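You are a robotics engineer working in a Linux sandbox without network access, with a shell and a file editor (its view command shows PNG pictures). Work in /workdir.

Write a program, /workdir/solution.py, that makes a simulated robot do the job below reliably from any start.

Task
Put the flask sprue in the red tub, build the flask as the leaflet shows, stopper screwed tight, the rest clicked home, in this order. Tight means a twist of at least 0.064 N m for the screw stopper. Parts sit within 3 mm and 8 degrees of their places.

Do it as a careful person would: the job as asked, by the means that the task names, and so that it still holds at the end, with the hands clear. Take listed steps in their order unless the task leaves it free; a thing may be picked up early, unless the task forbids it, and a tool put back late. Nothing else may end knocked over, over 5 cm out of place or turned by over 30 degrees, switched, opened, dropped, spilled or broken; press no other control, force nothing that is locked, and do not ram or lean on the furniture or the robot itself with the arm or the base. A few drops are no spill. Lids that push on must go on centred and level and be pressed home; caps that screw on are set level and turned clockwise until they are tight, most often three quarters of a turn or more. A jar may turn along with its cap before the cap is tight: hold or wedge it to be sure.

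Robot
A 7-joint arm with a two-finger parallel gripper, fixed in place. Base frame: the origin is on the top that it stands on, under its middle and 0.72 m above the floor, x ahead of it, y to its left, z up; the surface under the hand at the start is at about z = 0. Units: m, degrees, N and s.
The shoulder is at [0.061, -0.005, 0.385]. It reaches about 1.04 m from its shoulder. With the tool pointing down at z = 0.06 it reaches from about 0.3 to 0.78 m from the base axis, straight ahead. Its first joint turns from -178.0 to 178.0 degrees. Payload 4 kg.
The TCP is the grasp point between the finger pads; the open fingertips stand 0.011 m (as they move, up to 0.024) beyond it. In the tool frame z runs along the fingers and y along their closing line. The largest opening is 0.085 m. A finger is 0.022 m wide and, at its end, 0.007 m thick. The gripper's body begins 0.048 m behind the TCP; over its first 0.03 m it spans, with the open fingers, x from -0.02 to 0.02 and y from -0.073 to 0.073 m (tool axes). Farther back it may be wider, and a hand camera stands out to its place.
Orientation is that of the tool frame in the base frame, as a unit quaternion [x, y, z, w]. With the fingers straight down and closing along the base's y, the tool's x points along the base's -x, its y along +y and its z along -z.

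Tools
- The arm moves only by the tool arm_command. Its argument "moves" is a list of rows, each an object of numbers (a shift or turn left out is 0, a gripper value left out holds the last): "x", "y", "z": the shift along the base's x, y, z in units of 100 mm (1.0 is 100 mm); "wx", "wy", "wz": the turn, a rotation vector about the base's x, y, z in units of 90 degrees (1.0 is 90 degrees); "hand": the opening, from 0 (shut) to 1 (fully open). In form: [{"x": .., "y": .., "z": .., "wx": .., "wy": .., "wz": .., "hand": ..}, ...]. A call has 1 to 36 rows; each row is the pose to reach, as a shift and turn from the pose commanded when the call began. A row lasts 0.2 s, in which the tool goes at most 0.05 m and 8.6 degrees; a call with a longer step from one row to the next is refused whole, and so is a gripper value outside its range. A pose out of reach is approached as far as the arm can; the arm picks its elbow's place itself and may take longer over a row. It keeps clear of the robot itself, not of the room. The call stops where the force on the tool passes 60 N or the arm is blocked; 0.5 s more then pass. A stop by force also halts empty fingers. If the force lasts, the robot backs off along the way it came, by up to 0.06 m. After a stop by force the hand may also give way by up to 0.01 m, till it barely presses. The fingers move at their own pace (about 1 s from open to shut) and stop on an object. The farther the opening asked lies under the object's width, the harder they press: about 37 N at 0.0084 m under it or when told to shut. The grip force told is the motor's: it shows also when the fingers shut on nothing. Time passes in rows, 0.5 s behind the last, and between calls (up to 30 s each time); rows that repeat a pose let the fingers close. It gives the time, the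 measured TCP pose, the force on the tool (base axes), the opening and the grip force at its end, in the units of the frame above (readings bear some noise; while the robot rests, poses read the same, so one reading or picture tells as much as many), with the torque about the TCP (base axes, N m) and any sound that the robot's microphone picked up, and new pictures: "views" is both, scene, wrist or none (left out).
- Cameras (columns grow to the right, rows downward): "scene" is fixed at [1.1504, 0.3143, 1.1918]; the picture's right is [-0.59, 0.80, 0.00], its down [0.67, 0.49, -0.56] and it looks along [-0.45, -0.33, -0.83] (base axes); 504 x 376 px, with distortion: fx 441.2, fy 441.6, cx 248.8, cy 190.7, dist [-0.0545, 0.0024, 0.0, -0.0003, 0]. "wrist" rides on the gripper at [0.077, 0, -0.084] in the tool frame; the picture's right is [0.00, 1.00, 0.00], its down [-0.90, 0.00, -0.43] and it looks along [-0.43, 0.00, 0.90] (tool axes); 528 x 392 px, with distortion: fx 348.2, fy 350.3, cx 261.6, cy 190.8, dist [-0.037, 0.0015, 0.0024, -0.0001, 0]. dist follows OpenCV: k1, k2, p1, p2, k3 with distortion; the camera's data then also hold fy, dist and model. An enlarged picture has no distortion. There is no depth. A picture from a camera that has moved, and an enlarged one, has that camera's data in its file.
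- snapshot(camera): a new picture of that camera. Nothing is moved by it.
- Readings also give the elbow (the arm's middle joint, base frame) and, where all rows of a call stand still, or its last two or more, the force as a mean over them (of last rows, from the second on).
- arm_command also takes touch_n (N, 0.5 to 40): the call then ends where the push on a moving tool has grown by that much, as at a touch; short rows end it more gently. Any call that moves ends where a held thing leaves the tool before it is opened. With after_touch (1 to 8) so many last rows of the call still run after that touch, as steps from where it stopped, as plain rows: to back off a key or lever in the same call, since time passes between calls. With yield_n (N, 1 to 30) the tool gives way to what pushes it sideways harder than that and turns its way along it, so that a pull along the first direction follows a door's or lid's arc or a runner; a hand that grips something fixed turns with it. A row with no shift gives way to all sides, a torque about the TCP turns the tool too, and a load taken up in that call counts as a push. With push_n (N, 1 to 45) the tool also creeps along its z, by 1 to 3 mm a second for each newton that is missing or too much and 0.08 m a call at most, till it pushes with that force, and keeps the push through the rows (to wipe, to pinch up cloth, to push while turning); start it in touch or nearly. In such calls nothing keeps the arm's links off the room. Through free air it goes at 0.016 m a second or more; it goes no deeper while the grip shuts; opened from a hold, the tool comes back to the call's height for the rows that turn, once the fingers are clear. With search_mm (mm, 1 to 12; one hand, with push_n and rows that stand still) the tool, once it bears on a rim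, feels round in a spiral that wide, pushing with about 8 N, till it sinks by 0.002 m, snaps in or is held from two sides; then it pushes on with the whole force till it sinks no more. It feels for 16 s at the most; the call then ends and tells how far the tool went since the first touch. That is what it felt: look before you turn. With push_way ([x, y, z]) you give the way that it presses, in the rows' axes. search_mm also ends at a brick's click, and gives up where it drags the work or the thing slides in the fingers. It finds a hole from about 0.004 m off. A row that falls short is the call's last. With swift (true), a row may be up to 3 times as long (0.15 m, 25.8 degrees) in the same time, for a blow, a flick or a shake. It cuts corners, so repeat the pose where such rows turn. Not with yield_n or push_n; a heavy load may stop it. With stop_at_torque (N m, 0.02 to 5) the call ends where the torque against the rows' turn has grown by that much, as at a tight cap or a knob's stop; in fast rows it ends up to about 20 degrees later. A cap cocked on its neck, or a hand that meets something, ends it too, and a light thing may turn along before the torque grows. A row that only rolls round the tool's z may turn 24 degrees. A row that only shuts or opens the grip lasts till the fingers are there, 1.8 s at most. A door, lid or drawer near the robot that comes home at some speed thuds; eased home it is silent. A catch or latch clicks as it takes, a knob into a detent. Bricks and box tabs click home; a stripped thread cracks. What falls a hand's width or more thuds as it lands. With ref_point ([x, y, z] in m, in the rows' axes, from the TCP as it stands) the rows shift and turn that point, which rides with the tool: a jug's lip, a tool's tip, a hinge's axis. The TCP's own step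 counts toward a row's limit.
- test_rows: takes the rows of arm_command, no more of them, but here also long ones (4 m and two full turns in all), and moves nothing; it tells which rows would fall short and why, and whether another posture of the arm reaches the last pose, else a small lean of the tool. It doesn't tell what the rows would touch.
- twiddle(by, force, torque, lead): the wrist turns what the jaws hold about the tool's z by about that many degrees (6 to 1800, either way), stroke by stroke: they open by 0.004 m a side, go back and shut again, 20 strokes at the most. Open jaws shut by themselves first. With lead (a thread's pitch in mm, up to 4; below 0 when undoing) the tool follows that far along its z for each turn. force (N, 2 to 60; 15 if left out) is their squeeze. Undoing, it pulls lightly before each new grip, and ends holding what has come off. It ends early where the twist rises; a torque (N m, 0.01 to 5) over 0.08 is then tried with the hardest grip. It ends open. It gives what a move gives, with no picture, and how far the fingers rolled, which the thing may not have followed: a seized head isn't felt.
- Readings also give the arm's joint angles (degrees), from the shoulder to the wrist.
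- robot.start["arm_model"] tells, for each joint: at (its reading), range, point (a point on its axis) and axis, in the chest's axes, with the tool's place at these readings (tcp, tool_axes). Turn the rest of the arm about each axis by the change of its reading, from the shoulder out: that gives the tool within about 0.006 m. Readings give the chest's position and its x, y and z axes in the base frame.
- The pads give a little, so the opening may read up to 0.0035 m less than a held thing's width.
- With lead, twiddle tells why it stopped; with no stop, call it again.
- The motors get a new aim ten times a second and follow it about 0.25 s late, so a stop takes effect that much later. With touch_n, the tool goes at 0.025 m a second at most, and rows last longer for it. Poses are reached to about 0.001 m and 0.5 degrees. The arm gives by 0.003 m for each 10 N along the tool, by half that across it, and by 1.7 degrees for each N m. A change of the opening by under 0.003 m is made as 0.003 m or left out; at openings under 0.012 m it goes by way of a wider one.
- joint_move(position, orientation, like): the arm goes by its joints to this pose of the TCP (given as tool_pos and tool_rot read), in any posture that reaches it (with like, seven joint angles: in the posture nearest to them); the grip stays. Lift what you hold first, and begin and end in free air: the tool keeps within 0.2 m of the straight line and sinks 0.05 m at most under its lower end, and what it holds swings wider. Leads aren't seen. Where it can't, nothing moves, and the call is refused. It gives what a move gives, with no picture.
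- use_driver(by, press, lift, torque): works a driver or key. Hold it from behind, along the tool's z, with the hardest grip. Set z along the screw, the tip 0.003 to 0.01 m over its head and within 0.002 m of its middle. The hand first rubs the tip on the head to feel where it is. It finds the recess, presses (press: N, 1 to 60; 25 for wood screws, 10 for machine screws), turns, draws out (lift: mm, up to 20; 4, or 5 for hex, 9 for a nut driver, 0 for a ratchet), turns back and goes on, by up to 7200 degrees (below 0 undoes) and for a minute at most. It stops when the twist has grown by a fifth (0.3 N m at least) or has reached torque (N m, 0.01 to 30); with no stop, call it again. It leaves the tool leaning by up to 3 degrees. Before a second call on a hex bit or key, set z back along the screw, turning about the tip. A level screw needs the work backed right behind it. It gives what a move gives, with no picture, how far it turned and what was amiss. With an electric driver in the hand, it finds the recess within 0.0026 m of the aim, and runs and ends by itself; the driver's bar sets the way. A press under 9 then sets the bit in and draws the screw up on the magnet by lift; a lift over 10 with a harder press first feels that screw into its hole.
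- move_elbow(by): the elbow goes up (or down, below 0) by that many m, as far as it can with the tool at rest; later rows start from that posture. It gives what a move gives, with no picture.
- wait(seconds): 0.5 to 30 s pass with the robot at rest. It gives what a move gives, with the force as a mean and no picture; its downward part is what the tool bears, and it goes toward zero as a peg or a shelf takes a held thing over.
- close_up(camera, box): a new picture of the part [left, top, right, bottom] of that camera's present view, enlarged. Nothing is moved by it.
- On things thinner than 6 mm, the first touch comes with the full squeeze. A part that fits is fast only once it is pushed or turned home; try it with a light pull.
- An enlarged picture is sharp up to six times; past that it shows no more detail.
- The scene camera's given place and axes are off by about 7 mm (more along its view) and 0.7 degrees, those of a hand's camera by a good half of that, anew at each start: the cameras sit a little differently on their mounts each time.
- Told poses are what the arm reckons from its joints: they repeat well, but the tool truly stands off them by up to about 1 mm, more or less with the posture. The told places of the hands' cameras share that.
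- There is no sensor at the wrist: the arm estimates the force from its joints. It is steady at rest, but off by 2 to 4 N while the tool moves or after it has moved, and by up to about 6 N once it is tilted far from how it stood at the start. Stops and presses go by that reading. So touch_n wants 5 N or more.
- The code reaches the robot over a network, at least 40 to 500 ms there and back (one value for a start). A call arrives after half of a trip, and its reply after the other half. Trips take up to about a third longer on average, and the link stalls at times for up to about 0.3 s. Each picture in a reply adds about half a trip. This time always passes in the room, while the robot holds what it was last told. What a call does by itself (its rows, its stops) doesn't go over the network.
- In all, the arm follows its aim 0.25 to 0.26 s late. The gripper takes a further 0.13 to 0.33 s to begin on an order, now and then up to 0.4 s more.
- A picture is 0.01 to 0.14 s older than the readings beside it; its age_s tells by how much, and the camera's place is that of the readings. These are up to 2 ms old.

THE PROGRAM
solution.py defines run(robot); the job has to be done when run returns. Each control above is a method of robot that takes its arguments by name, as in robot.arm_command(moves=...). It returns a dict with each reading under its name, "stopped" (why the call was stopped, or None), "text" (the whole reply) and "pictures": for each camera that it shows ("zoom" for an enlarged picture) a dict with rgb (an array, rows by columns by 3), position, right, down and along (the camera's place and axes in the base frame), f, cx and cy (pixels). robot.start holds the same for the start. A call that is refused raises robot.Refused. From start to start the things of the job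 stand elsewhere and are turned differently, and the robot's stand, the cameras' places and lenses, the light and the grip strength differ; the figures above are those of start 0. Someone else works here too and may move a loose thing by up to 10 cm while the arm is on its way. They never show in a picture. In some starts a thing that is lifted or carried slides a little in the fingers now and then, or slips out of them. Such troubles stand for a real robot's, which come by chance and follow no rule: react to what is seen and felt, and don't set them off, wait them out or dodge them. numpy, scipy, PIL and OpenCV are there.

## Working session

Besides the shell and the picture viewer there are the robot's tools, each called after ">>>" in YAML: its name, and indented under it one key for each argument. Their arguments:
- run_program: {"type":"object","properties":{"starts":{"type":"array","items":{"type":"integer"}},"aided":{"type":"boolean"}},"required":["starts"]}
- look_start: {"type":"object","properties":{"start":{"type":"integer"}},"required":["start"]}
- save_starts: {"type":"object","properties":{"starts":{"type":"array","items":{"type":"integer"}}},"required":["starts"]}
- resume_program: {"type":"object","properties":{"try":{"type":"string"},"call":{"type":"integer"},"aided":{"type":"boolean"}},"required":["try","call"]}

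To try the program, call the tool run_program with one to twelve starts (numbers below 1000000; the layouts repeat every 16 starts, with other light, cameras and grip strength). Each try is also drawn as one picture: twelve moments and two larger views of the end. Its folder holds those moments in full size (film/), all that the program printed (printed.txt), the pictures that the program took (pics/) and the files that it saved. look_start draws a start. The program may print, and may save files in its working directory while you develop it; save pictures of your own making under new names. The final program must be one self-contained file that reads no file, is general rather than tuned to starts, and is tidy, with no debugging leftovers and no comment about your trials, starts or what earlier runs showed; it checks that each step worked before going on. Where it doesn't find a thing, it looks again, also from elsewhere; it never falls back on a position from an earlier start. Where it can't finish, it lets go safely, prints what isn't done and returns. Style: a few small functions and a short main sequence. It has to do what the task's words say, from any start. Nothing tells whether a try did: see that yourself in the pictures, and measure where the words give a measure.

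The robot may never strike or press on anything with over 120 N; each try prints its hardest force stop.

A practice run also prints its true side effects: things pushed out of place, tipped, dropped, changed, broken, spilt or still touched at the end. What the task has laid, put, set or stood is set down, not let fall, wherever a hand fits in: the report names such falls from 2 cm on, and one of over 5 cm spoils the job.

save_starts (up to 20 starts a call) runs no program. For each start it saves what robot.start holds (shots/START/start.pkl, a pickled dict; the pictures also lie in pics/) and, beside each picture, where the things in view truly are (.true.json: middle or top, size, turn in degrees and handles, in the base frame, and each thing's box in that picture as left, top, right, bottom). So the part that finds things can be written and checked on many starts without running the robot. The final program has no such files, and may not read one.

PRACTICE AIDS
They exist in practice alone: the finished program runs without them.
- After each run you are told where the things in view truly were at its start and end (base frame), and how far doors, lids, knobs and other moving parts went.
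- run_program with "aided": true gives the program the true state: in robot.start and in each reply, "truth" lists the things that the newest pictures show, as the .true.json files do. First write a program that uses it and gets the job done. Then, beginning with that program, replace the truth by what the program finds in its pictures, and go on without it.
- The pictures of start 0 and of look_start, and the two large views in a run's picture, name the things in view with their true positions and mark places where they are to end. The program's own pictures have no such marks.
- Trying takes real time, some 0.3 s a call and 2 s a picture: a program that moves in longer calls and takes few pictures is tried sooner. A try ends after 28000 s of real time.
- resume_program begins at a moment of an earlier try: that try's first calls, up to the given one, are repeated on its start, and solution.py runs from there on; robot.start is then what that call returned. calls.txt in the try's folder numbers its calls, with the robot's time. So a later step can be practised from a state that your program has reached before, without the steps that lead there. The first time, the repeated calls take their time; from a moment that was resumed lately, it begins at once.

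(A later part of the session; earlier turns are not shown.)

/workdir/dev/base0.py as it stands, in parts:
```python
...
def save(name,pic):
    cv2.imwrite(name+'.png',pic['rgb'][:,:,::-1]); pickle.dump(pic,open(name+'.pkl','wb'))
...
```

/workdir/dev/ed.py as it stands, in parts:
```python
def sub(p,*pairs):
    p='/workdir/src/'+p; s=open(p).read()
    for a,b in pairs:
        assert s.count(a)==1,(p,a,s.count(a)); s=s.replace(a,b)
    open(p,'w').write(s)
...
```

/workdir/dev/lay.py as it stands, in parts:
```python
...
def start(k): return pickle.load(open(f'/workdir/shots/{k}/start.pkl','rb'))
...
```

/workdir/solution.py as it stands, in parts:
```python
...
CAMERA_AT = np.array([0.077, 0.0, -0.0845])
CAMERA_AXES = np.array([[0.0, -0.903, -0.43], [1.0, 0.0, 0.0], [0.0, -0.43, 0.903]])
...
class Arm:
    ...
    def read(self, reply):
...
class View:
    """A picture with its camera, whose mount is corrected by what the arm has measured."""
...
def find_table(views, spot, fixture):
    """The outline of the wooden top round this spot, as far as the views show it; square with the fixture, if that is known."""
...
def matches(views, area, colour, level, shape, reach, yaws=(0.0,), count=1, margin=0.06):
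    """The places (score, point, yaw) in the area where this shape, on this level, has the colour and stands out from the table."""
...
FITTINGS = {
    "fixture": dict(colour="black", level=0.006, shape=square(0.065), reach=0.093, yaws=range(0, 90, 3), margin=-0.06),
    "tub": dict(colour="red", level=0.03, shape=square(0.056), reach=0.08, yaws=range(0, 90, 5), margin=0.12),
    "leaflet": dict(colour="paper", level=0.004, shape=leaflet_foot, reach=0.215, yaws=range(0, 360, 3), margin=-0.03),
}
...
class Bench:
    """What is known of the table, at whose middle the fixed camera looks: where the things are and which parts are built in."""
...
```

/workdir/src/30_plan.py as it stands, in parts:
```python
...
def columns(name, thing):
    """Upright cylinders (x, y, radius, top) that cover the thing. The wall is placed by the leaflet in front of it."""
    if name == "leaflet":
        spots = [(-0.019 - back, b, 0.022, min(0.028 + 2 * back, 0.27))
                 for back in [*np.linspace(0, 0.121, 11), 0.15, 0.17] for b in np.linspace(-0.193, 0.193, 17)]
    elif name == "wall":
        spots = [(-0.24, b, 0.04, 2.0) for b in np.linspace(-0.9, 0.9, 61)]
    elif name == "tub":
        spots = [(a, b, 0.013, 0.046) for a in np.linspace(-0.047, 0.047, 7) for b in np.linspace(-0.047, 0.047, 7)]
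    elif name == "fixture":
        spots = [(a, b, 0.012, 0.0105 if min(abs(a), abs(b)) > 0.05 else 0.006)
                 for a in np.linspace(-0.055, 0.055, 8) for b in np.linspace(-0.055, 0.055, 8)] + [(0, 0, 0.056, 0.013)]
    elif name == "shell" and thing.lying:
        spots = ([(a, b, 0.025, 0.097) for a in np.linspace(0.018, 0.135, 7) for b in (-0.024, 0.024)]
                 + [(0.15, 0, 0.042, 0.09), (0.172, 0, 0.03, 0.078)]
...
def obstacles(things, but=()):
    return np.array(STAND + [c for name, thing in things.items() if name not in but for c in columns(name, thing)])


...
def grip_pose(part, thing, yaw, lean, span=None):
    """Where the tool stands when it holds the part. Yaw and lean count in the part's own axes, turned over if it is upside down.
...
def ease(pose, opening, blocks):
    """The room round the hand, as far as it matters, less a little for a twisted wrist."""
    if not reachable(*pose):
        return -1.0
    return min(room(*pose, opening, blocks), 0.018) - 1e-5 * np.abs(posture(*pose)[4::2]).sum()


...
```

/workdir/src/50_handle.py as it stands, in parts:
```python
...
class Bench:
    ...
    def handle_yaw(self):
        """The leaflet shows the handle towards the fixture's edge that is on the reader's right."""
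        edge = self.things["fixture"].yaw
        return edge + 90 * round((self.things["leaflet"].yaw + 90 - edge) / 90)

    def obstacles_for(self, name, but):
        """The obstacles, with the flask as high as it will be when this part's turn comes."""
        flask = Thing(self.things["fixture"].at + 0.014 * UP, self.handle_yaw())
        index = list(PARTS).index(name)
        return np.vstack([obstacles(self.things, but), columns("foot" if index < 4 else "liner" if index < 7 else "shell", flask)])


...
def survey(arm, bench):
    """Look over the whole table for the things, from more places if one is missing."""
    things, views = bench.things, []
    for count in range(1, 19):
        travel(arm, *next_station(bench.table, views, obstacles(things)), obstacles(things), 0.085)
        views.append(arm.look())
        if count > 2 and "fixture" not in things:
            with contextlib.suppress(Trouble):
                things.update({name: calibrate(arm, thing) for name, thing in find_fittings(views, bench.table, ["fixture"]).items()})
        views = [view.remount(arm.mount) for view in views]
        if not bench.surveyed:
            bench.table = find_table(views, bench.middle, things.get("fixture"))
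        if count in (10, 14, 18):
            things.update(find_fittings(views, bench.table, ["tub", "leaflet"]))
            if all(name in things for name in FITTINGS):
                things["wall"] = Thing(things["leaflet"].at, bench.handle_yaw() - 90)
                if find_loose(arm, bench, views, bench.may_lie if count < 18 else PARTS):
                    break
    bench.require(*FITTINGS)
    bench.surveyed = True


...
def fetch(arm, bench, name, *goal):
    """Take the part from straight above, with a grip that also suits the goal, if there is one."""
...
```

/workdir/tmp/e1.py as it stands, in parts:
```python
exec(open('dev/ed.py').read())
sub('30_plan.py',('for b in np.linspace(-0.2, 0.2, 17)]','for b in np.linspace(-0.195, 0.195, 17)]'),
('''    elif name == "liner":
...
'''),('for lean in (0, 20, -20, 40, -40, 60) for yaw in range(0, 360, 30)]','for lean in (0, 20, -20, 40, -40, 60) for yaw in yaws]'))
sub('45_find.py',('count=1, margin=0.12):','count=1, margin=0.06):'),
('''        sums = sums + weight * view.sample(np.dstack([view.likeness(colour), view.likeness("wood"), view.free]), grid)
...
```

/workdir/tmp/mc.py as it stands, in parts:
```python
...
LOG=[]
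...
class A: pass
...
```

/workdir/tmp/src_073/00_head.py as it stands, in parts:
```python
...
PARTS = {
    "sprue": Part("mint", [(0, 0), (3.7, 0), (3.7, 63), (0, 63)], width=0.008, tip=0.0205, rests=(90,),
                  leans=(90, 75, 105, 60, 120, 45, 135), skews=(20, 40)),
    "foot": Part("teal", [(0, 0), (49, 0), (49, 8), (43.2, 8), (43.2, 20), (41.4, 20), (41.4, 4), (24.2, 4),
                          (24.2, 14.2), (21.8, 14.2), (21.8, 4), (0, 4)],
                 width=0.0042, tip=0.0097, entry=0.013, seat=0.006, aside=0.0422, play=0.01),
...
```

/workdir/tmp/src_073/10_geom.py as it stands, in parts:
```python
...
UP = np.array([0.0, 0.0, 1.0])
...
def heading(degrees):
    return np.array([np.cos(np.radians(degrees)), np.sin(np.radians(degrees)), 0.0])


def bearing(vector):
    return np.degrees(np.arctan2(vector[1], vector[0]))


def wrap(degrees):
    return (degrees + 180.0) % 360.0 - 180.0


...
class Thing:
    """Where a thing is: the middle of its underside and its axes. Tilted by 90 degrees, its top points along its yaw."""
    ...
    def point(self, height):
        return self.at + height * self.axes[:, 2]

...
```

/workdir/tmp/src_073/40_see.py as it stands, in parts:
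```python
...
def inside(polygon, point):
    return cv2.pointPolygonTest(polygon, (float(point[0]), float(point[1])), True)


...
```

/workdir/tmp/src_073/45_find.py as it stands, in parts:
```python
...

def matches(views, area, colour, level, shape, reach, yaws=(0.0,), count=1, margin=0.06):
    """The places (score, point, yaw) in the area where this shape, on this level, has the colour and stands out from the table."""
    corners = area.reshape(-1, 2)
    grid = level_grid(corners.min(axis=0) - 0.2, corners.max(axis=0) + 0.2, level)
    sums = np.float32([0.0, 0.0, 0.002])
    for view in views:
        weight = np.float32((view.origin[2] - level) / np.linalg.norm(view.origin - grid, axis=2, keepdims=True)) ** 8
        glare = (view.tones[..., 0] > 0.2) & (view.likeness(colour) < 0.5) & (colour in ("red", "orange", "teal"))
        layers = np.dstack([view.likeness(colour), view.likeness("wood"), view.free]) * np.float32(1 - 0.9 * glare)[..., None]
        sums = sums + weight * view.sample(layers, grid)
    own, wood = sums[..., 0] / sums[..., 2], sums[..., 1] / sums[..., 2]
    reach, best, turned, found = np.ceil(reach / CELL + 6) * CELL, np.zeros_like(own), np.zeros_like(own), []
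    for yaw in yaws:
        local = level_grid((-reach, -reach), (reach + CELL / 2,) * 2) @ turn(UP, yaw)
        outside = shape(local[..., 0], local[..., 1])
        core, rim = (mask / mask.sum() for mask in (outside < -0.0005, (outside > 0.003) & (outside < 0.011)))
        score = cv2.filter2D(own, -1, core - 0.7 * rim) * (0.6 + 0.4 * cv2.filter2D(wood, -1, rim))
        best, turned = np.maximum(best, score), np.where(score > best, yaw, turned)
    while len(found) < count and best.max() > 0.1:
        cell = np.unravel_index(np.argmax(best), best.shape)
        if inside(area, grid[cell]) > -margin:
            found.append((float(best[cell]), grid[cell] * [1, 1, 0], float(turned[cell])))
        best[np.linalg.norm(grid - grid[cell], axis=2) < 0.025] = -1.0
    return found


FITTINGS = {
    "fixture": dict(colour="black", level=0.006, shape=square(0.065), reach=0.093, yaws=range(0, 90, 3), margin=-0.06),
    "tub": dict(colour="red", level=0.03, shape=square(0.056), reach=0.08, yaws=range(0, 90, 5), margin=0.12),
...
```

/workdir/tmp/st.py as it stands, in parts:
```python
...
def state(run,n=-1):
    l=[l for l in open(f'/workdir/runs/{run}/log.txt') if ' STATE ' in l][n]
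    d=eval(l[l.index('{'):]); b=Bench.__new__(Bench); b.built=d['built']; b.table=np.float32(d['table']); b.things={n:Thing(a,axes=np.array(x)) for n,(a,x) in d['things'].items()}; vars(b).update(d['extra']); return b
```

View /workdir/tmp/a.png

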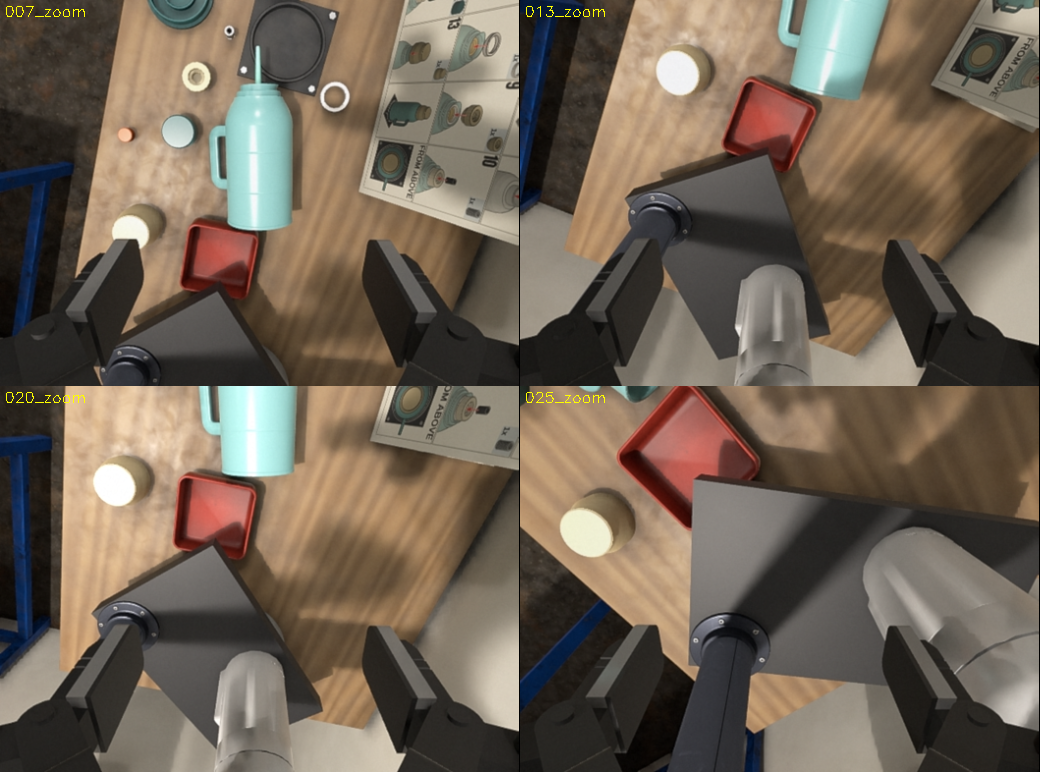

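```bash
cd /workdir; cat dev/ed.py; cat > tmp/t156.py <<'E'
import json,sys,types
from PIL import Image
exec(open('solution.py').read())
arm=types.SimpleNamespace(wood=None,mount=np.zeros(6),opening=0.085)
views=[]
import pickle
s=pickle.load(open('shots/156/start.pkl','rb'))
b=Bench(types.SimpleNamespace(start=s))
for n in (7,13,20):
    d=json.load(open('runs/074_start156/pics/%03d_zoom.json'%n)); p={k:np.array(v) if isinstance(v,list) else v for k,v in d.items()}
    p['rgb']=np.array(Image.open('runs/074_start156/pics/%03d_zoom.png'%n).convert('RGB'))
    C=np.column_stack([p['right'],p['down'],p['along']]); arm.axes=C@CAMERA_AXES.T; arm.position=p['position']-arm.axes@CAMERA_AT
    views.append(View(p,arm))
    b.table=find_table(views,b.middle,None)
    print(n,b.middle.round(2),[(round(s,2),a.round(3),y) for s,a,y in matches(views,b.table,**{**FITTINGS['fixture'],'count':4})])
E
python tmp/t156.py
```

```text
def sub(p,*pairs):
    p='/workdir/src/'+p; s=open(p).read()
    for a,b in pairs:
        assert s.count(a)==1,(p,a,s.count(a)); s=s.replace(a,b)
    open(p,'w').write(s)
def cut(p,a,b,new):
    p='/workdir/src/'+p; s=open(p).read(); i=s.index(a); j=s.index(b,i) if b else len(s); open(p,'w').write(s[:i]+new+s[j:])
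7 [0.26 0.37 0.  ] [(0.15, array([0.318, 0.442, 0.   ]), 21.0), (0.12, array([0.318, 0.416, 0.   ]), 39.0), (0.12, array([0.308, 0.468, 0.   ]), 0.0)]
13 [0.26 0.37 0.  ] [(0.43, array([0.044, 0.128, 0.   ]), 87.0), (0.36, array([-0.11,  0.15,  0.  ]), 72.0), (0.34, array([-0.012,  0.13 ,  0.   ]), 87.0), (0.34, array([0.018, 0.128, 0.   ]), 87.0)]
20 [0.26 0.37 0.  ] [(0.42, array([0.042, 0.132, 0.   ]), 87.0), (0.39, array([-0.1  ,  0.134,  0.   ]), 87.0), (0.35, array([-0.118,  0.152,  0.   ]), 72.0), (0.34, array([-0.028,  0.134,  0.   ]), 3.0)]
```

```bash
cd /workdir; python - <<'E'
exec(open('dev/ed.py').read())
sub('45_find.py',
("def matches(views, area, colour, level, shape, reach, yaws=(0.0,), count=1, margin=0.06):\n    \"\"\"The places (score, point, yaw) in the area where this shape, on this level, has the colour and stands out from the table.\"\"\"",
 "def matches(views, area, colour, level, shape, reach, yaws=(0.0,), count=1, margin=0.06, nearest=0.13):\n    \"\"\"The places (score, point, yaw) in the area and off the robot's stand where this shape, on this level, has the colour.\"\"\""),
("        if inside(area, grid[cell]) > -margin:\n","        if inside(area, grid[cell]) > -margin and np.linalg.norm(grid[cell]) > nearest:\n"),
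("yaws=range(0, 90, 3), margin=-0.06),","yaws=range(0, 90, 3), margin=-0.06, nearest=0.3),"),
)
E
./build.sh; python tmp/t156.py; cat tmp/st.py; cat tmp/mc.py
```

```text
7 [0.26 0.37 0.  ] [(0.15, array([0.318, 0.442, 0.   ]), 21.0), (0.12, array([0.318, 0.416, 0.   ]), 39.0), (0.12, array([0.308, 0.468, 0.   ]), 0.0)]
13 [0.26 0.37 0.  ] [(0.15, array([0.318, 0.442, 0.   ]), 21.0), (0.12, array([0.318, 0.416, 0.   ]), 39.0), (0.12, array([0.308, 0.468, 0.   ]), 0.0)]
20 [0.26 0.37 0.  ] [(0.15, array([0.318, 0.442, 0.   ]), 21.0), (0.12, array([0.318, 0.416, 0.   ]), 39.0), (0.12, array([0.308, 0.468, 0.   ]), 0.0)]
# load STATE n (default last) of a run into bench
exec(open('/workdir/dev/lay.py').read())
exec(open('/workdir/src/50_handle.py').read())
def state(run,n=-1):
    l=[l for l in open(f'/workdir/runs/{run}/log.txt') if ' STATE ' in l][n]
    d=eval(l[l.index('{'):]); b=Bench.__new__(Bench); b.built=d['built']; b.table=np.float32(d['table']); b.things={n:Thing(a,axes=np.array(x)) for n,(a,x) in d['things'].items()}; vars(b).update(d['extra']); return b
# Monte Carlo: a part falls on the way; can the planner get it back?
exec(open('/workdir/tmp/st.py').read())
from multiprocessing import Pool
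import collections,copy
cv2.setNumThreads(1)
LOG=[]
def pick_up(arm,bench,name,yaw,lean,span=None):
    part=PARTS[name]; pose=grip_pose(part,bench.things[name],yaw,lean,span); r=room(*pose,part.opening,obstacles(bench.things,but=[name]))
    arm.hold=bench.things.pop(name).seen_from(*pose); arm.holding=name; LOG.append(f"{name}[{lean:.0f},{r*1e3:.0f}]")
def put_down(arm,bench,place):
    bench.things[arm.holding]=place; arm.holding=None
class A: pass
def measure_shell(*a): pass
RUNS=['068_start%d'%k for k in range(112,124)]+['066_start%d'%k for k in range(108,112)]
def states(run):
    out={}
    for i,l in enumerate([l for l in open(f'/workdir/runs/{run}/log.txt') if ' STATE ' in l]):
        out.setdefault(l[l.index('STATE')+6:l.index('{')].strip(),i)
    return out
def case(name,seed):
    rng=np.random.default_rng(seed); run=RUNS[seed%16]; S=states(run); part=PARTS[name]
    key='' if name=='sprue' else name
    if key not in S or name=='sprue' and 'foot' not in S: return None
    b=state(run,S['foot' if name=='sprue' else key]); th=b.things
    if name=='sprue': b.sprue='loose'; a,z=th['shell'].at,th['tub'].at
    elif name not in th: return None
    else: a,z=th.pop(name).at,th['fixture'].at
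    for _ in range(200):
        spot=(a+(z-a)*np.clip(rng.uniform(-.3,1.1),0,1)+rng.normal(0,.05,3))*[1,1,0]
        tilt=90 if part.height>.06 else rng.choice(part.rests)
        t=resting(part,spot,Thing(spot,rng.uniform(0,360),tilt,61).axes)
        own=np.array(columns(name,t)); ob=obstacles(th)
        if name=='shell': own=own[:16]
        if (np.linalg.norm(own[:,None,:2]-ob[:,:2],axis=2)-own[:,2:3]-ob[:,2]).min()>-.003 and inside(b.table,spot)>.01 and not (spot[0]<.11 and -.12<spot[1]<.2): break
    else: return None
    th[name]=t; return b,run
def one(a):
    name,seed=a; c=case(name,seed)
    if not c: return None
    b,run=c; t=b.things[name]; LOG.clear()
    try:
        if name=='sprue': pick_up(A(),b,name,*make_room(A(),b,name)[0][1:])
        else: fetch(A(),b,name,*([Thing(b.things['fixture'].at+.014*UP,b.handle_yaw())] if name=='shell' else []))
        return name,seed,'ok',len(LOG)
    except Trouble as e: return name,seed,str(e),len(LOG)
if __name__=='__main__':
    N=int(sys.argv[1]); names=sys.argv[2:] or list(PARTS)
    R=[r for r in Pool(2).imap(one,[(n,s) for n in names for s in range(N)]) if r]
    for n in names:
        r=[x for x in R if x[0]==n]; bad=[x for x in r if x[2]!='ok']
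        print(n,len(r),'bad',len(bad),dict(collections.Counter(x[2] for x in bad)),[x[1] for x in bad][:14],'mean picks %.1f'%np.mean([x[3] for x in r]))
```

```bash
cd /workdir; for r in 068 071 073; do grep -H "~SLIDE\|~SLACK" runs/${r}_*/log.txt | sed 's/runs\///; s/\/log.txt//' | cut -c1-170 | grep -v "sprue arm_command by(tool) ([-0-9. ]*) by(base) ([-0-9. ]*) tilt 0" ; done | grep -i "shell\|liner" | head -70
```

```text
068_start112:605 1213    ~SLIDE shell arm_command by(tool) (-1.6 -1.3 -1.5) by(base) (0.4 2.0 1.5) tilt 0 0 z112 w50.8 sq32
068_start113:317  516    ~SLIDE shell arm_command by(tool) (0.7 -1.9 -1.6) by(base) (-0.1 2.6 -0.3) tilt 87 0 z98 w66.0 sq0
068_start113:633 1036    ~SLIDE shell arm_command by(tool) (-1.8 1.2 -1.2) by(base) (-1.2 1.7 1.2) tilt 0 0 z112 w50.8 sq34
068_start114: 84  149    ~SLIDE shell arm_command by(tool) (0.9 0.6 3.5) by(base) (0.2 -0.6 -3.6) tilt 81 79 z244 w50.8 sq35
068_start114: 91  163    ~SLIDE shell arm_command by(tool) (-11.7 7.4 -17.4) by(base) (-12.2 18.4 -2.7) tilt 79 0 z98 w65.5 sq0
068_start114:444  767    ~SLIDE shell arm_command by(tool) (-34.1 31.3 129.3) by(base) (-18.1 42.6 -129.3) tilt 0 18 z111 w42.3 sq0
068_start115:354  635    ~SLIDE shell joint_move by(tool) (2.0 -0.4 -0.5) by(base) (0.7 1.9 0.5) tilt 0 1 z325 w50.7 sq26
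068_start115:361  653    ~SLIDE shell arm_command by(tool) (-2.6 -0.5 -1.7) by(base) (-1.8 -2.0 1.7) tilt 1 1 z112 w50.7 sq26
068_start116: 83  163    ~SLIDE shell joint_move by(tool) (2.1 0.3 5.7) by(base) (-4.5 -4.0 1.1) tilt 88 5 z153 w50.4 sq30
068_start116: 88  169    ~SLIDE shell arm_command by(tool) (-2.5 1.5 -4.3) by(base) (2.5 4.4 -1.1) tilt 5 0 z98 w65.5 sq0
068_start116:387  725    ~SLIDE shell arm_command by(tool) (-2.0 0.9 -1.6) by(base) (-1.8 1.3 1.5) tilt 0 0 z112 w50.8 sq25
068_start116:388  727    ~SLIDE shell arm_command by(tool) (2.0 -0.2 0.3) by(base) (1.2 -1.6 -0.2) tilt 0 0 z112 w50.8 sq25
068_start117: 97  156    ~SLIDE shell arm_command by(tool) (-4.3 0.4 -7.3) by(base) (-7.1 -4.3 -1.9) tilt 86 0 z98 w65.9 sq0
068_start117:405  652    ~SLIDE shell arm_command by(tool) (2.4 1.8 -1.0) by(base) (-0.3 -2.9 1.0) tilt 0 0 z112 w65.5 sq0
068_start118:411  804    ~SLIDE shell arm_command by(tool) (-2.1 0.5 -1.6) by(base) (-1.6 1.6 1.6) tilt 0 0 z112 w50.4 sq40
068_start119: 88  162    ~SLIDE shell arm_command by(tool) (0.7 -1.4 2.6) by(base) (-2.7 -0.7 -1.2) tilt 86 0 z98 w66.0 sq0
068_start119:401  752    ~SLIDE shell arm_command by(tool) (-1.5 0.7 -1.6) by(base) (-1.4 0.9 1.6) tilt 0 0 z112 w50.4 sq26
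068_start120:108  185    ~SLIDE shell arm_command by(tool) (-0.4 0.1 2.1) by(base) (-0.0 -0.8 -2.0) tilt 81 80 z225 w50.8 sq36
068_start120:415  690    ~SLIDE shell joint_move by(tool) (0.2 -0.7 3.1) by(base) (0.7 0.2 -3.1) tilt 0 0 z321 w50.5 sq36
068_start120:427  743    ~SLIDE shell arm_command by(tool) (-1.8 0.9 -1.0) by(base) (-1.8 1.0 0.9) tilt 0 1 z113 w50.5 sq36
068_start121:112  195    ~SLIDE shell arm_command by(tool) (-1.7 2.0 -2.8) by(base) (-3.8 -0.0 -0.6) tilt 82 0 z98 w66.0 sq0
068_start121:423  714    ~SLIDE shell arm_command by(tool) (-1.6 -1.0 -1.8) by(base) (1.4 1.3 1.8) tilt 0 0 z112 w51.2 sq23
068_start121:425  717    ~SLIDE shell arm_command by(tool) (1.5 1.1 -1.0) by(base) (-1.4 -1.2 1.0) tilt 0 0 z112 w65.7 sq0
068_start122:135  282    ~SLIDE shell arm_command by(tool) (-1.1 0.6 -3.2) by(base) (1.2 3.1 -0.8) tilt 88 0 z98 w66.1 sq0
068_start123:675 1293    ~SLIDE shell arm_command by(tool) (-0.3 2.1 0.2) by(base) (-1.9 0.9 -0.2) tilt 0 0 z112 w65.6 sq0
071_start124: 96  161    ~SLIDE shell arm_command by(tool) (-0.7 1.5 6.6) by(base) (3.3 -5.6 -2.3) tilt 81 0 z98 w65.9 sq0
071_start124:475  747    ~SLIDE shell joint_move by(tool) (-1.1 1.9 4.3) by(base) (-2.0 -1.1 -4.3) tilt 0 2 z320 w50.6 sq28
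071_start124:484  787    ~SLIDE shell arm_command by(tool) (-0.3 -1.5 -1.4) by(base) (-1.4 -0.8 1.4) tilt 2 0 z113 w50.6 sq27
071_start124:492  812    ~SLIDE shell arm_command by(tool) (-1.6 -0.9 -3.2) by(base) (-0.4 -1.8 3.2) tilt 0 0 z112 w50.6 sq28
071_start125:494  951    ~SLIDE shell arm_command by(tool) (5.5 34.0 151.9) by(base) (31.1 -12.1 -152.1) tilt 0 15 z125 w40.3 sq0
071_start125:495  952    ~SLIDE shell arm_command by(tool) (18.3 126.1 56.1) by(base) (118.0 -47.0 -57.0) tilt 15 96 z68 w66.0 sq0
071_start126: 84  152    ~SLIDE shell arm_command by(tool) (0.5 0.0 1.9) by(base) (-0.0 0.2 -2.0) tilt 82 82 z248 w50.3 sq35
071_start126: 91  170    ~SLIDE shell arm_command by(tool) (-0.9 0.6 -2.2) by(base) (-1.1 2.2 -0.2) tilt 82 0 z98 w50.3 sq35
071_start127:100  158    ~SLIDE shell arm_command by(tool) (2.0 -1.0 -1.5) by(base) (-0.5 -1.9 -1.9) tilt 85 0 z98 w66.0 sq0
071_start128:484  812    ~SLIDE shell arm_command by(tool) (0.8 -0.7 -2.1) by(base) (1.0 -0.3 2.1) tilt 0 0 z112 w66.0 sq0
071_start129: 96  151    ~SLIDE shell arm_command by(tool) (0.6 -2.1 -2.3) by(base) (0.2 3.2 -0.0) tilt 87 0 z98 w65.9 sq0
071_start129:420  684    ~SLIDE shell arm_command by(tool) (-0.8 1.8 -0.2) by(base) (-1.2 1.6 0.2) tilt 0 0 z163 w50.8 sq32
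071_start130: 87  146    ~SLIDE shell joint_move by(tool) (-1.6 1.2 -0.7) by(base) (-1.4 0.6 -1.5) tilt 86 4 z171 w50.8 sq38
071_start130: 92  152    ~SLIDE shell arm_command by(tool) (-2.8 0.5 -5.0) by(base) (-1.9 5.3 -1.2) tilt 4 0 z98 w65.5 sq0
071_start130:391  659    ~SLIDE shell joint_move by(tool) (2.3 1.2 0.5) by(base) (2.3 1.2 -0.5) tilt 0 2 z324 w50.4 sq38
071_start130:401  684    ~SLIDE shell arm_command by(tool) (-0.3 1.2 -2.6) by(base) (1.2 0.3 2.6) tilt 2 0 z112 w65.9 sq0
071_start131:363  654    ~SLIDE shell arm_command by(tool) (0.5 0.9 2.3) by(base) (1.0 -0.3 -2.3) tilt 0 1 z322 w50.4 sq28
071_start131:371  690    ~SLIDE shell arm_command by(tool) (-3.0 -1.3 -2.3) by(base) (-2.5 -2.1 2.3) tilt 1 0 z113 w50.4 sq28
071_start131:379  718    ~SLIDE shell arm_command by(tool) (-1.3 2.4 -1.3) by(base) (1.6 -2.2 1.3) tilt 0 0 z112 w65.9 sq0
071_start132: 96  169    ~SLIDE shell arm_command by(tool) (-1.3 2.1 -1.8) by(base) (-0.7 2.9 -0.7) tilt 84 0 z98 w65.5 sq0
071_start133:106  172    ~SLIDE shell arm_command by(tool) (-0.4 2.8 -1.1) by(base) (0.3 -3.0 -0.0) tilt 83 0 z98 w65.7 sq0
071_start133:467  748    ~SLIDE shell arm_command by(tool) (-7.5 7.0 177.3) by(base) (11.0 2.3 -177.2) tilt 0 14 z103 w40.3 sq0
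071_start133:548  887    ~SLIDE shell arm_command by(tool) (1.0 -1.6 -1.5) by(base) (1.3 -1.4 1.5) tilt 0 0 z112 w50.5 sq43
071_start134:422  669    ~SLIDE shell arm_command by(tool) (-2.7 0.3 -2.5) by(base) (-1.7 2.2 2.5) tilt 0 0 z112 w50.8 sq33
071_start135:479  816    ~SLIDE shell arm_command by(tool) (0.8 -1.3 4.5) by(base) (1.5 -0.1 -4.5) tilt 0 1 z159 w50.5 sq35
071_start135:486  858    ~SLIDE shell arm_command by(tool) (-0.5 1.4 -1.5) by(base) (-1.5 -0.4 1.5) tilt 1 0 z113 w50.5 sq36
071_start135:489  863    ~SLIDE shell arm_command by(tool) (-0.7 -0.2 -4.7) by(base) (-0.3 0.7 4.7) tilt 0 0 z112 w50.5 sq36
071_start135:491  866    ~SLIDE shell arm_command by(tool) (2.5 -0.2 -0.3) by(base) (1.6 -2.0 0.3) tilt 0 0 z112 w66.0 sq0
073_start136: 91  177    ~SLIDE shell arm_command by(tool) (-0.4 2.4 0.1) by(base) (-1.7 1.7 -0.5) tilt 83 0 z98 w66.0 sq0
073_start136:419  777    ~SLIDE shell arm_command by(tool) (-1.3 0.0 -2.7) by(base) (-0.7 1.1 2.7) tilt 0 0 z112 w50.8 sq29
073_start137:114  198    ~SLIDE shell arm_command by(tool) (-2.4 3.0 0.2) by(base) (-2.3 1.9 -2.4) tilt 81 0 z98 w65.5 sq0
073_start137:507  873    ~SLIDE shell arm_command by(tool) (-1.4 0.8 -2.1) by(base) (-0.4 1.5 2.1) tilt 0 1 z112 w50.7 sq27
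073_start138: 90  180    ~SLIDE shell arm_command by(tool) (2.0 0.3 0.8) by(base) (-0.1 -0.7 -2.0) tilt 88 2 z132 w50.8 sq32
073_start138: 94  185    ~SLIDE shell arm_command by(tool) (1.6 -0.4 -5.2) by(base) (2.4 4.8 -0.8) tilt 2 0 z98 w66.0 sq0
073_start138:252  469    ~SLIDE liner arm_command by(tool) (-1.8 -0.2 -1.2) by(base) (-2.1 0.2 0.2) tilt 0 0 z85 w52.4 sq0
073_start138:422  776    ~SLIDE shell arm_command by(tool) (0.5 -0.9 -1.9) by(base) (1.0 0.0 1.9) tilt 0 0 z112 w66.0 sq0
073_start139:255  482    ~SLIDE liner arm_command by(tool) (-1.8 -0.6 -0.8) by(base) (-1.4 1.5 -0.2) tilt 0 1 z119 w37.6 sq36
073_start140: 99  179    ~SLIDE shell arm_command by(tool) (-0.0 -2.1 0.1) by(base) (1.6 1.4 -0.0) tilt 85 2 z123 w50.8 sq29
073_start140:101  182    ~SLIDE shell arm_command by(tool) (-1.9 -0.6 -2.4) by(base) (-1.6 2.5 -1.1) tilt 2 0 z98 w66.0 sq0
073_start140:609 1078    ~SLIDE shell arm_command by(tool) (-0.9 -0.2 -2.5) by(base) (0.0 -0.9 2.5) tilt 0 0 z112 w51.2 sq24
073_start141:204  343    ~SLIDE liner arm_command by(tool) (-0.9 1.4 -1.2) by(base) (-1.5 -1.4 0.4) tilt 0 0 z85 w52.0 sq0
073_start141:371  623    ~SLIDE shell arm_command by(tool) (-1.2 0.2 -1.7) by(base) (-0.8 1.0 1.7) tilt 0 0 z112 w50.9 sq26
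073_start142: 86  157    ~SLIDE shell arm_command by(tool) (3.6 -1.4 8.0) by(base) (-1.5 2.0 -8.5) tilt 81 76 z239 w50.5 sq30
073_start142: 94  176    ~SLIDE shell arm_command by(tool) (-4.3 2.9 4.5) by(base) (-2.0 -3.6 -5.4) tilt 76 0 z98 w65.7 sq0
073_start142:460  860    ~SLIDE shell arm_command by(tool) (0.5 0.4 -2.0) by(base) (0.6 0.3 2.0) tilt 0 0 z112 w65.7 sq0
```

```bash
cd /workdir; grep -H "TROUBLE" runs/0{66,68,71,73}_*/log.txt | sed 's/runs\///; s/\/log.txt//' | cut -c1-150 | grep -v "not where it was" | head -70
```

```text
066_start100:263  486 !! TROUBLE in stage : the hand cannot get at the spring w85.2 sq0
066_start102:128  236 !! TROUBLE in set_on : the arm was stopped on its way: the held thing left the tool; the commanded pose is now the measured one 
066_start102:283  525 !! TROUBLE in measure_part : the foot is not on the flask w85.3 sq0
066_start102:456  856 !! TROUBLE in measure_part : the foot is not on the flask w85.3 sq0
066_start102:625 1178 !! TROUBLE in measure_part : the foot is not on the flask w85.3 sq0
066_start102:790 1493 !! TROUBLE in measure_part : the foot is not on the flask w85.3 sq0
066_start103:468  986 !! TROUBLE in pick_up : the stopper is not held w37.1 sq0
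066_start105:272  505 !! TROUBLE in set_on : the arm was stopped on its way: stopped in row 1: the held thing left the tool; the commanded pose is now
066_start106: 72  138 !! TROUBLE in stage : the hand cannot get at the shell w85.3 sq0
066_start106:134  284 !! TROUBLE in put_down : the arm was stopped on its way: stopped in row 5: the held thing left the tool; the commanded pose is n
066_start106:319  677 !! TROUBLE in set_on : the arm was stopped on its way: the held thing left the tool; the commanded pose is now the measured one 
066_start108:207  370 !! TROUBLE in stage : the hand cannot get at the button w84.8 sq0
066_start110:284  468 !! TROUBLE in pick_up : the liner is not held w29.1 sq0
068_start112:844 1794 !! TROUBLE in measure_part : the spring is not on the flask w84.7 sq0
068_start112:900 1892 !! TROUBLE in stage : the hand cannot get at the spring w84.7 sq0
068_start112:953 1986 !! TROUBLE in stage : the hand cannot get at the spring w84.7 sq0
068_start112:1012 2091 !! TROUBLE in stage : the hand cannot get at the spring w84.7 sq0
068_start112:1068 2193 !! TROUBLE in stage : the hand cannot get at the spring w84.7 sq0
068_start114:152  273 !! TROUBLE in set_on : the arm was stopped on its way: the held thing left the tool; the commanded pose is now the measured one 
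068_start114:444  767 !! TROUBLE in set_on : the arm was stopped on its way: stopped in row 4: the held thing left the tool; the commanded pose is now
068_start114:491  828 !! TROUBLE in stage : the hand cannot get at the shell w85.1 sq0
068_start114:538  896 !! TROUBLE in stage : the hand cannot get at the shell w85.1 sq0
068_start114:585  961 !! TROUBLE in stage : the hand cannot get at the shell w85.1 sq0
068_start114:632 1029 !! TROUBLE in stage : the hand cannot get at the shell w85.1 sq0
068_start116:582 1158 !! TROUBLE in measure_part : the spring is not on the flask w85.3 sq0
068_start116:640 1251 !! TROUBLE in stage : the hand cannot get at the spring w85.3 sq0
068_start116:698 1347 !! TROUBLE in stage : the hand cannot get at the spring w85.3 sq0
068_start116:760 1448 !! TROUBLE in stage : the hand cannot get at the spring w85.3 sq0
068_start116:818 1545 !! TROUBLE in stage : the hand cannot get at the spring w85.3 sq0
071_start125:516 1006 !! TROUBLE in measure_part : the shell is not on the flask w84.9 sq0
071_start125:566 1086 !! TROUBLE in stage : the hand cannot get at the shell w84.9 sq0
071_start125:616 1178 !! TROUBLE in stage : the hand cannot get at the shell w84.9 sq0
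071_start125:687 1321 !! TROUBLE in stage : the hand cannot get at the shell w84.9 sq0
071_start125:738 1417 !! TROUBLE in stage : the hand cannot get at the shell w84.9 sq0
071_start132:288  529 !! TROUBLE in put_down : the arm was stopped on its way: the held thing left the tool; the commanded pose is now the measured on
071_start132:395  704 !! TROUBLE in pick_up : the strainer is not held w32.8 sq0
071_start132:452  800 !! TROUBLE in stage : the hand cannot get at the strainer w84.8 sq0
071_start132:509  901 !! TROUBLE in stage : the hand cannot get at the strainer w84.8 sq0
071_start132:565 1000 !! TROUBLE in stage : the hand cannot get at the strainer w84.8 sq0
071_start132:622 1099 !! TROUBLE in stage : the hand cannot get at the strainer w84.8 sq0
071_start133:309  505 !! TROUBLE in put_down : the arm was stopped on its way: the held thing left the tool; the commanded pose is now the measured on
071_start133:467  748 !! TROUBLE in set_on : the arm was stopped on its way: stopped in row 5: the held thing left the tool; the commanded pose is now
073_start140:340  593 !! TROUBLE in pick_up : the collar is not held w7.5 sq22
073_start140:404  704 !! TROUBLE in pick_up : the collar is not held w7.5 sq8
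073_start144:500  890 !! TROUBLE in set_on : the arm was stopped on its way: stopped in row 6: the held thing left the tool; the commanded pose is now
073_start144:549  959 !! TROUBLE in stage : the hand cannot get at the shell w85.1 sq0
073_start144:601 1047 !! TROUBLE in stage : the hand cannot get at the shell w85.1 sq0
073_start144:653 1136 !! TROUBLE in stage : the hand cannot get at the shell w85.1 sq0
073_start144:702 1225 !! TROUBLE in stage : the hand cannot get at the shell w85.1 sq0
```

```bash
cd /workdir; cat tmp/mcp.py; ls runs/073_start144/film | tail -4; grep -v "fit#" runs/073_start144/log.txt | sed -n '/^49[0-9]/,/^55[0-9]/p' | cut -c1-260 | head -30; python - <<'E'
from PIL import Image
im=Image.open('runs/073_start144/film.png'); w,h=im.size; im.crop((0,600,w,h)).save('tmp/a.png')
E
```

```text
import sys
args=sys.argv[1:]; src=open('/workdir/tmp/mc.py').read().split("if __name__")[0]; exec(src)
ims=[]
for a in args:
    name,seeds=a.split(':')
    for s in map(int,seeds.split(',')):
        b,run=case(name,s); t=b.things[name]; th=dict(b.things)
        for n in b.built[:-1]:
            if n not in('shell','liner'): th.pop(n,None)
        im=plan_view(th,b.table,'',extra=[t.point(PARTS[name].height*k) for k in (0.5,0.75,1,1.3)],S=700)
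        c=(int((t.at[0]+.3)*700),int((.95-t.at[1])*700)); im=cv2.copyMakeBorder(im,200,200,200,200,0,value=(255,255,255))[c[1]:c[1]+400,c[0]:c[0]+400].copy()
        cv2.putText(im,f"{name} {s} t{np.degrees(np.arccos(t.axes[2,2])):.0f} r{np.hypot(*(t.at-SHOULDER)[:2]):.2f} "+one((name,s))[2][:12],(5,20),0,.6,(0,0,0),2); ims.append(im)
sheet(ims,6,w=300)
08_777s.png
09_958s.png
10_1125s.png
11_1250s.png
492  879    locate shell (414.5 -197.2 0.0)y-61 -> (414.3 -197.3 0.0)y-61 |   TRUE(415.1 -197.4 0.5) y-63.0 t0
496  883    locate shell (414.3 -197.3 0.0)y-61 -> (414.3 -197.1 0.0)y-61 |   TRUE(415.1 -197.4 0.5) y-63.0 t0
500  890    ~SLIDE shell arm_command by(tool) (-20.9 -76.9 199.1) by(base) (-76.1 22.7 -199.2) tilt 0 26 z125 w37.3 sq0
500  890       arm  (414.9 -197.5 436.0) F [0.4, 1.7, -3.2] w37.3 stopped in row 6: the held thing left the tool; the commanded pose is now the measured one
500  890 !! TROUBLE in set_on : the arm was stopped on its way: stopped in row 6: the held thing left the tool; the commanded pose is now the measured one w37.3 sq0
500  890 recover
502  893 survey
549  959    found#17 10 views; shell(340.5 -480.5 48.0)y-174t90.0s1.19
549  959 STATE shell {'things': {'fixture': ([0.59863, -0.14014, 0.0], [[-0.00206, -1.0, 0.0], [1.0, -0.00206, 0.0], [0.0, 0.0, 1.0]]), 'tub': ([0.20282, -0.20975, 0.0], [[0.96593, -0.25882, 0.0], [0.25882, 0.96593, 0.0], [0.0, 0.0, 1.0]]), 'leaflet': ([0.6368
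549  959 add_part shell
549  959 stage shell
549  959 !! TROUBLE in stage : the hand cannot get at the shell w85.1 sq0
549  959 recover
551  982 survey
```

View /workdir/tmp/a.png

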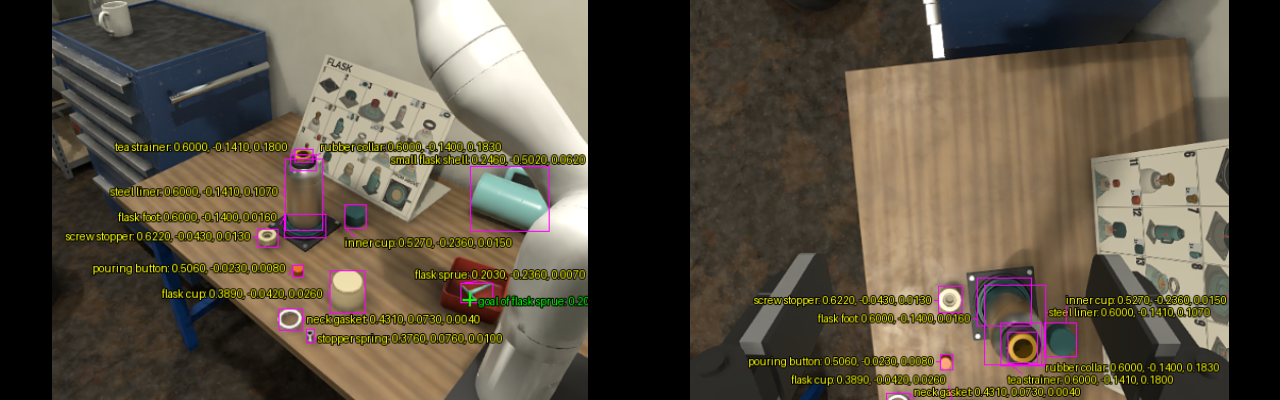

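```bash
cd /workdir; cat > tmp/t144.py <<'E'
exec(open('/workdir/tmp/st.py').read())
b=state('073_start144'); th=b.things; part=PARTS['shell']; t=th['shell']
print(b.table.reshape(-1,2), th['wall'].at, th['wall'].yaw, t.at, t.point(.19))
for wall in (1,0):
  ob=obstacles(th,but=['shell']+['wall']*(not wall))
  for roll in (0,20,40,52,65):
    print(wall,roll,[(lean,[ (round(ease(grip_pose(part,t,bearing(-t.axes[2])+180*(lean<0)+by,lean),part.opening,ob)*1e3)) for by in (roll,-roll)]) for lean in (80,-80,90,-90,60,-60)])
E
python tmp/t144.py
```

```text
[[ 1.049 -0.535]
 [ 1.048  0.112]
 [-0.141  0.11 ]
 [-0.14  -0.538]] [ 0.63682 -0.31975  0.     ] 90.118029138841 [ 0.34035 -0.48095  0.048  ] [ 0.1515204 -0.502002   0.048    ]
1 0 [(80, [-53, -53]), (-80, [-54, -54]), (90, [-51, -51]), (-90, [-51, -51]), (60, [-50, -50]), (-60, [-51, -51])]
1 20 [(80, [-32, -81]), (-80, [-1000, -81]), (90, [-28, -79]), (-90, [-28, -79]), (60, [-32, -74]), (-60, [-1000, -74])]
1 40 [(80, [-21, -63]), (-80, [-21, -63]), (90, [-21, -1000]), (-90, [-21, -1000]), (60, [-21, -63]), (-60, [-20, -63])]
1 52 [(80, [-17, -1000]), (-80, [-17, -1000]), (90, [-15, -1000]), (-90, [-15, -1000]), (60, [-16, -1000]), (-60, [-16, -1000])]
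1 65 [(80, [-1000, -1000]), (-80, [-1000, -1000]), (90, [-1000, -1000]), (-90, [-1000, -1000]), (60, [-9, -1000]), (-60, [-9, -1000])]
0 0 [(80, [17, 17]), (-80, [17, 17]), (90, [17, 17]), (-90, [17, 17]), (60, [17, 17]), (-60, [16, 16])]
0 20 [(80, [16, 17]), (-80, [-1000, 17]), (90, [17, 17]), (-90, [17, 17]), (60, [17, 17]), (-60, [-1000, 17])]
0 40 [(80, [17, 17]), (-80, [17, 17]), (90, [17, -1000]), (-90, [17, -1000]), (60, [16, 17]), (-60, [17, 17])]
0 52 [(80, [16, -1000]), (-80, [16, -1000]), (90, [17, -1000]), (-90, [17, -1000]), (60, [15, -1000]), (-60, [15, -1000])]
0 65 [(80, [-1000, -1000]), (-80, [-1000, -1000]), (90, [-1000, -1000]), (-90, [-1000, -1000]), (60, [3, -1000]), (-60, [3, -1000])]
```

```bash
cd /workdir; cat > tmp/wall.py <<'E'
exec(open('/workdir/tmp/st.py').read())
import glob,os
for r in sorted(glob.glob('runs/068_*')+glob.glob('runs/071_*')+glob.glob('runs/073_*'),key=lambda r:int(r.split('start')[1])%16):
    try: b=state(os.path.basename(r),0)
    except Exception as e: print(r,e); continue
    th=b.things; out=heading(b.handle_yaw()-90); T=np.c_[b.table.reshape(-1,2),np.zeros(len(b.table))]
    f=(T-th['fixture'].at)@out; side=(T-th['fixture'].at)@heading(b.handle_yaw())
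    print(r[5:],int(r.split('start')[1])%16,'back %.3f front %.3f | %.3f %.3f | leaflet %.3f yaw %.0f'%(f.min(),f.max(),side.min(),side.max(),(th['leaflet'].at-th['fixture'].at)@out,wrap(th['leaflet'].yaw-b.handle_yaw()+90)),'edge behind leaflet %.3f'%((T-th['leaflet'].at)@out).min())
E
python tmp/wall.py
```

```text
068_start112 0 back -0.393 front 0.250 | -0.456 0.737 | leaflet -0.179 yaw -3 edge behind leaflet -0.214
071_start128 0 back -0.391 front 0.246 | -0.455 0.733 | leaflet -0.179 yaw -3 edge behind leaflet -0.212
073_start144 0 back -0.396 front 0.252 | -0.450 0.739 | leaflet -0.180 yaw -3 edge behind leaflet -0.217
068_start113 1 back -0.392 front 0.250 | -0.452 0.737 | leaflet -0.162 yaw -3 edge behind leaflet -0.230
071_start129 1 back -0.371 front 0.248 | -0.458 0.473 | leaflet -0.162 yaw -3 edge behind leaflet -0.209
073_start145 1 back -0.392 front 0.251 | -0.458 0.737 | leaflet -0.161 yaw -3 edge behind leaflet -0.230
068_start114 2 back -0.392 front 0.244 | -0.454 0.740 | leaflet -0.148 yaw 0 edge behind leaflet -0.244
071_start130 2 back -0.372 front 0.247 | -0.452 0.742 | leaflet -0.148 yaw 0 edge behind leaflet -0.224
073_start146 2 back -0.396 front 0.253 | -0.459 0.735 | leaflet -0.146 yaw 0 edge behind leaflet -0.250
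068_start115 3 back -0.396 front 0.248 | -0.454 0.735 | leaflet -0.151 yaw 3 edge behind leaflet -0.245
071_start131 3 back -0.396 front 0.249 | -0.453 0.736 | leaflet -0.152 yaw 3 edge behind leaflet -0.244
073_start147 3 back -0.392 front 0.246 | -0.454 0.735 | leaflet -0.151 yaw 3 edge behind leaflet -0.241
068_start116 4 back -0.396 front 0.252 | -0.455 0.739 | leaflet -0.168 yaw 0 edge behind leaflet -0.228
071_start132 4 back -0.398 front 0.248 | -0.454 0.737 | leaflet -0.169 yaw -0 edge behind leaflet -0.230
068_start117 5 back -0.384 front 0.247 | -0.453 0.736 | leaflet -0.164 yaw 3 edge behind leaflet -0.220
071_start133 5 back -0.389 front 0.249 | -0.458 0.737 | leaflet -0.162 yaw 3 edge behind leaflet -0.227
068_start118 6 back -0.387 front 0.251 | -0.457 0.737 | leaflet -0.168 yaw 6 edge behind leaflet -0.219
071_start134 6 back -0.399 front 0.250 | -0.459 0.736 | leaflet -0.167 yaw 6 edge behind leaflet -0.232
068_start119 7 back -0.393 front 0.249 | -0.455 0.739 | leaflet -0.166 yaw -0 edge behind leaflet -0.228
071_start135 7 back -0.393 front 0.250 | -0.457 0.739 | leaflet -0.166 yaw -0 edge behind leaflet -0.228
068_start120 8 back -0.395 front 0.247 | -0.454 0.740 | leaflet -0.165 yaw -6 edge behind leaflet -0.230
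073_start136 8 back -0.392 front 0.250 | -0.454 0.734 | leaflet -0.166 yaw -6 edge behind leaflet -0.226
068_start121 9 back -0.394 front 0.251 | -0.454 0.740 | leaflet -0.176 yaw -0 edge behind leaflet -0.218
073_start137 9 back -0.395 front 0.250 | -0.454 0.739 | leaflet -0.177 yaw -0 edge behind leaflet -0.218
068_start122 10 back -0.394 front 0.248 | -0.455 0.741 | leaflet -0.142 yaw -0 edge behind leaflet -0.252
073_start138 10 back -0.396 front 0.247 | -0.451 0.738 | leaflet -0.141 yaw -0 edge behind leaflet -0.255
068_start123 11 back -0.400 front 0.254 | -0.459 0.738 | leaflet -0.167 yaw 3 edge behind leaflet -0.232
073_start139 11 back -0.401 front 0.255 | -0.456 0.738 | leaflet -0.167 yaw 3 edge behind leaflet -0.235
071_start124 12 back -0.397 front 0.252 | -0.458 0.734 | leaflet -0.154 yaw 3 edge behind leaflet -0.243
073_start140 12 back -0.399 front 0.252 | -0.457 0.736 | leaflet -0.153 yaw 3 edge behind leaflet -0.246
071_start125 13 back -0.396 front 0.247 | -0.456 0.739 | leaflet -0.136 yaw 0 edge behind leaflet -0.260
073_start141 13 back -0.397 front 0.245 | -0.456 0.740 | leaflet -0.137 yaw -0 edge behind leaflet -0.260
071_start126 14 back -0.397 front 0.248 | -0.455 0.734 | leaflet -0.168 yaw -0 edge behind leaflet -0.230
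073_start142 14 back -0.398 front 0.251 | -0.457 0.738 | leaflet -0.166 yaw 0 edge behind leaflet -0.232
071_start127 15 back -0.400 front 0.249 | -0.452 0.739 | leaflet -0.172 yaw -3 edge behind leaflet -0.228
073_start143 15 back -0.390 front 0.250 | -0.457 0.737 | leaflet -0.172 yaw -3 edge behind leaflet -0.219
```

```bash
cd /workdir; python - <<'E'
exec(open('dev/ed.py').read())
sub('30_plan.py',
("\"\"\"Upright cylinders (x, y, radius, top) that cover the thing. The wall is placed by the leaflet in front of it.\"\"\"","\"\"\"Upright cylinders (x, y, radius, top) that cover the thing.\"\"\""),
("spots = [(-0.24, b, 0.04, 2.0) for b in np.linspace(-0.9, 0.9, 61)]","spots = [(-0.048, b, 0.04, 2.0) for b in np.linspace(-0.9, 0.9, 61)]"))
sub('50_handle.py',
("""    def obstacles_for(""",
'''    def wall(self):
        """The wall runs along the table's edge behind the leaflet."""
        foot, yaw = self.things["leaflet"].at, self.handle_yaw() - 90
        behind = ((foot[:2] - self.table[:, 0]) @ heading(yaw)[:2]).max()
        return Thing(foot - np.clip(behind, 0.19, 0.26) * heading(yaw), yaw)

    def obstacles_for('''),
("""things["wall"] = Thing(things["leaflet"].at, bench.handle_yaw() - 90)""","""things["wall"] = bench.wall()"""))
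E
sed -i 's/vars(b).update(d\[.extra.\]); return b/vars(b).update(d["extra"]); b.things["wall"]=b.wall(); return b/' tmp/st.py; ./build.sh; python tmp/t144.py | head -6; cat >> tmp/t144.py <<'E'
exec(open('/workdir/tmp/mc.py').read().split("if __name__")[0])
fetch(A(),b,'shell',Thing(b.things['fixture'].at+.014*UP,b.handle_yaw())); print(LOG,b.things['shell'].at)
E
python tmp/t144.py | tail -3; time python tmp/mc.py 96 shell liner
```

```text
[[ 1.049 -0.535]
 [ 1.048  0.112]
 [-0.141  0.11 ]
 [-0.14  -0.538]] [ 0.6372663  -0.53639882  0.        ] 90.118029138841 [ 0.34035 -0.48095  0.048  ] [ 0.1515204 -0.502002   0.048    ]
1 0 [(80, [-30, -30]), (-80, [-30, -30]), (90, [-27, -27]), (-90, [-27, -27]), (60, [-33, -33]), (-60, [-34, -34])]
1 20 [(80, [-8, -72]), (-80, [-1000, -72]), (90, [-3, -77]), (-90, [-4, -77]), (60, [-8, -82]), (-60, [-1000, -82])]
0 40 [(80, [17, 17]), (-80, [17, 17]), (90, [17, -1000]), (-90, [17, -1000]), (60, [16, 17]), (-60, [17, 17])]
0 52 [(80, [16, -1000]), (-80, [16, -1000]), (90, [17, -1000]), (-90, [17, -1000]), (60, [15, -1000]), (-60, [15, -1000])]
0 65 [(80, [-1000, -1000]), (-80, [-1000, -1000]), (90, [-1000, -1000]), (-90, [-1000, -1000]), (60, [3, -1000]), (-60, [3, -1000])]
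shell 96 bad 8 {'the hand cannot get at the shell': 8} [2, 10, 26, 46, 72, 82, 84, 92] mean picks 1.9
liner 96 bad 6 {'the hand cannot get at the liner': 6} [17, 29, 45, 77, 88, 93] mean picks 2.1Traceback (most recent call last):
  File "/workdir/tmp/t144.py", line 9, in <module>
    fetch(A(),b,'shell',Thing(b.things['fixture'].at+.014*UP,b.handle_yaw())); print(LOG,b.things['shell'].at)
                                                                                         ~~~~~~~~^^^^^^^^^
KeyError: 'shell'

real	0m15.909s
user	0m30.429s
sys	0m0.669s
```

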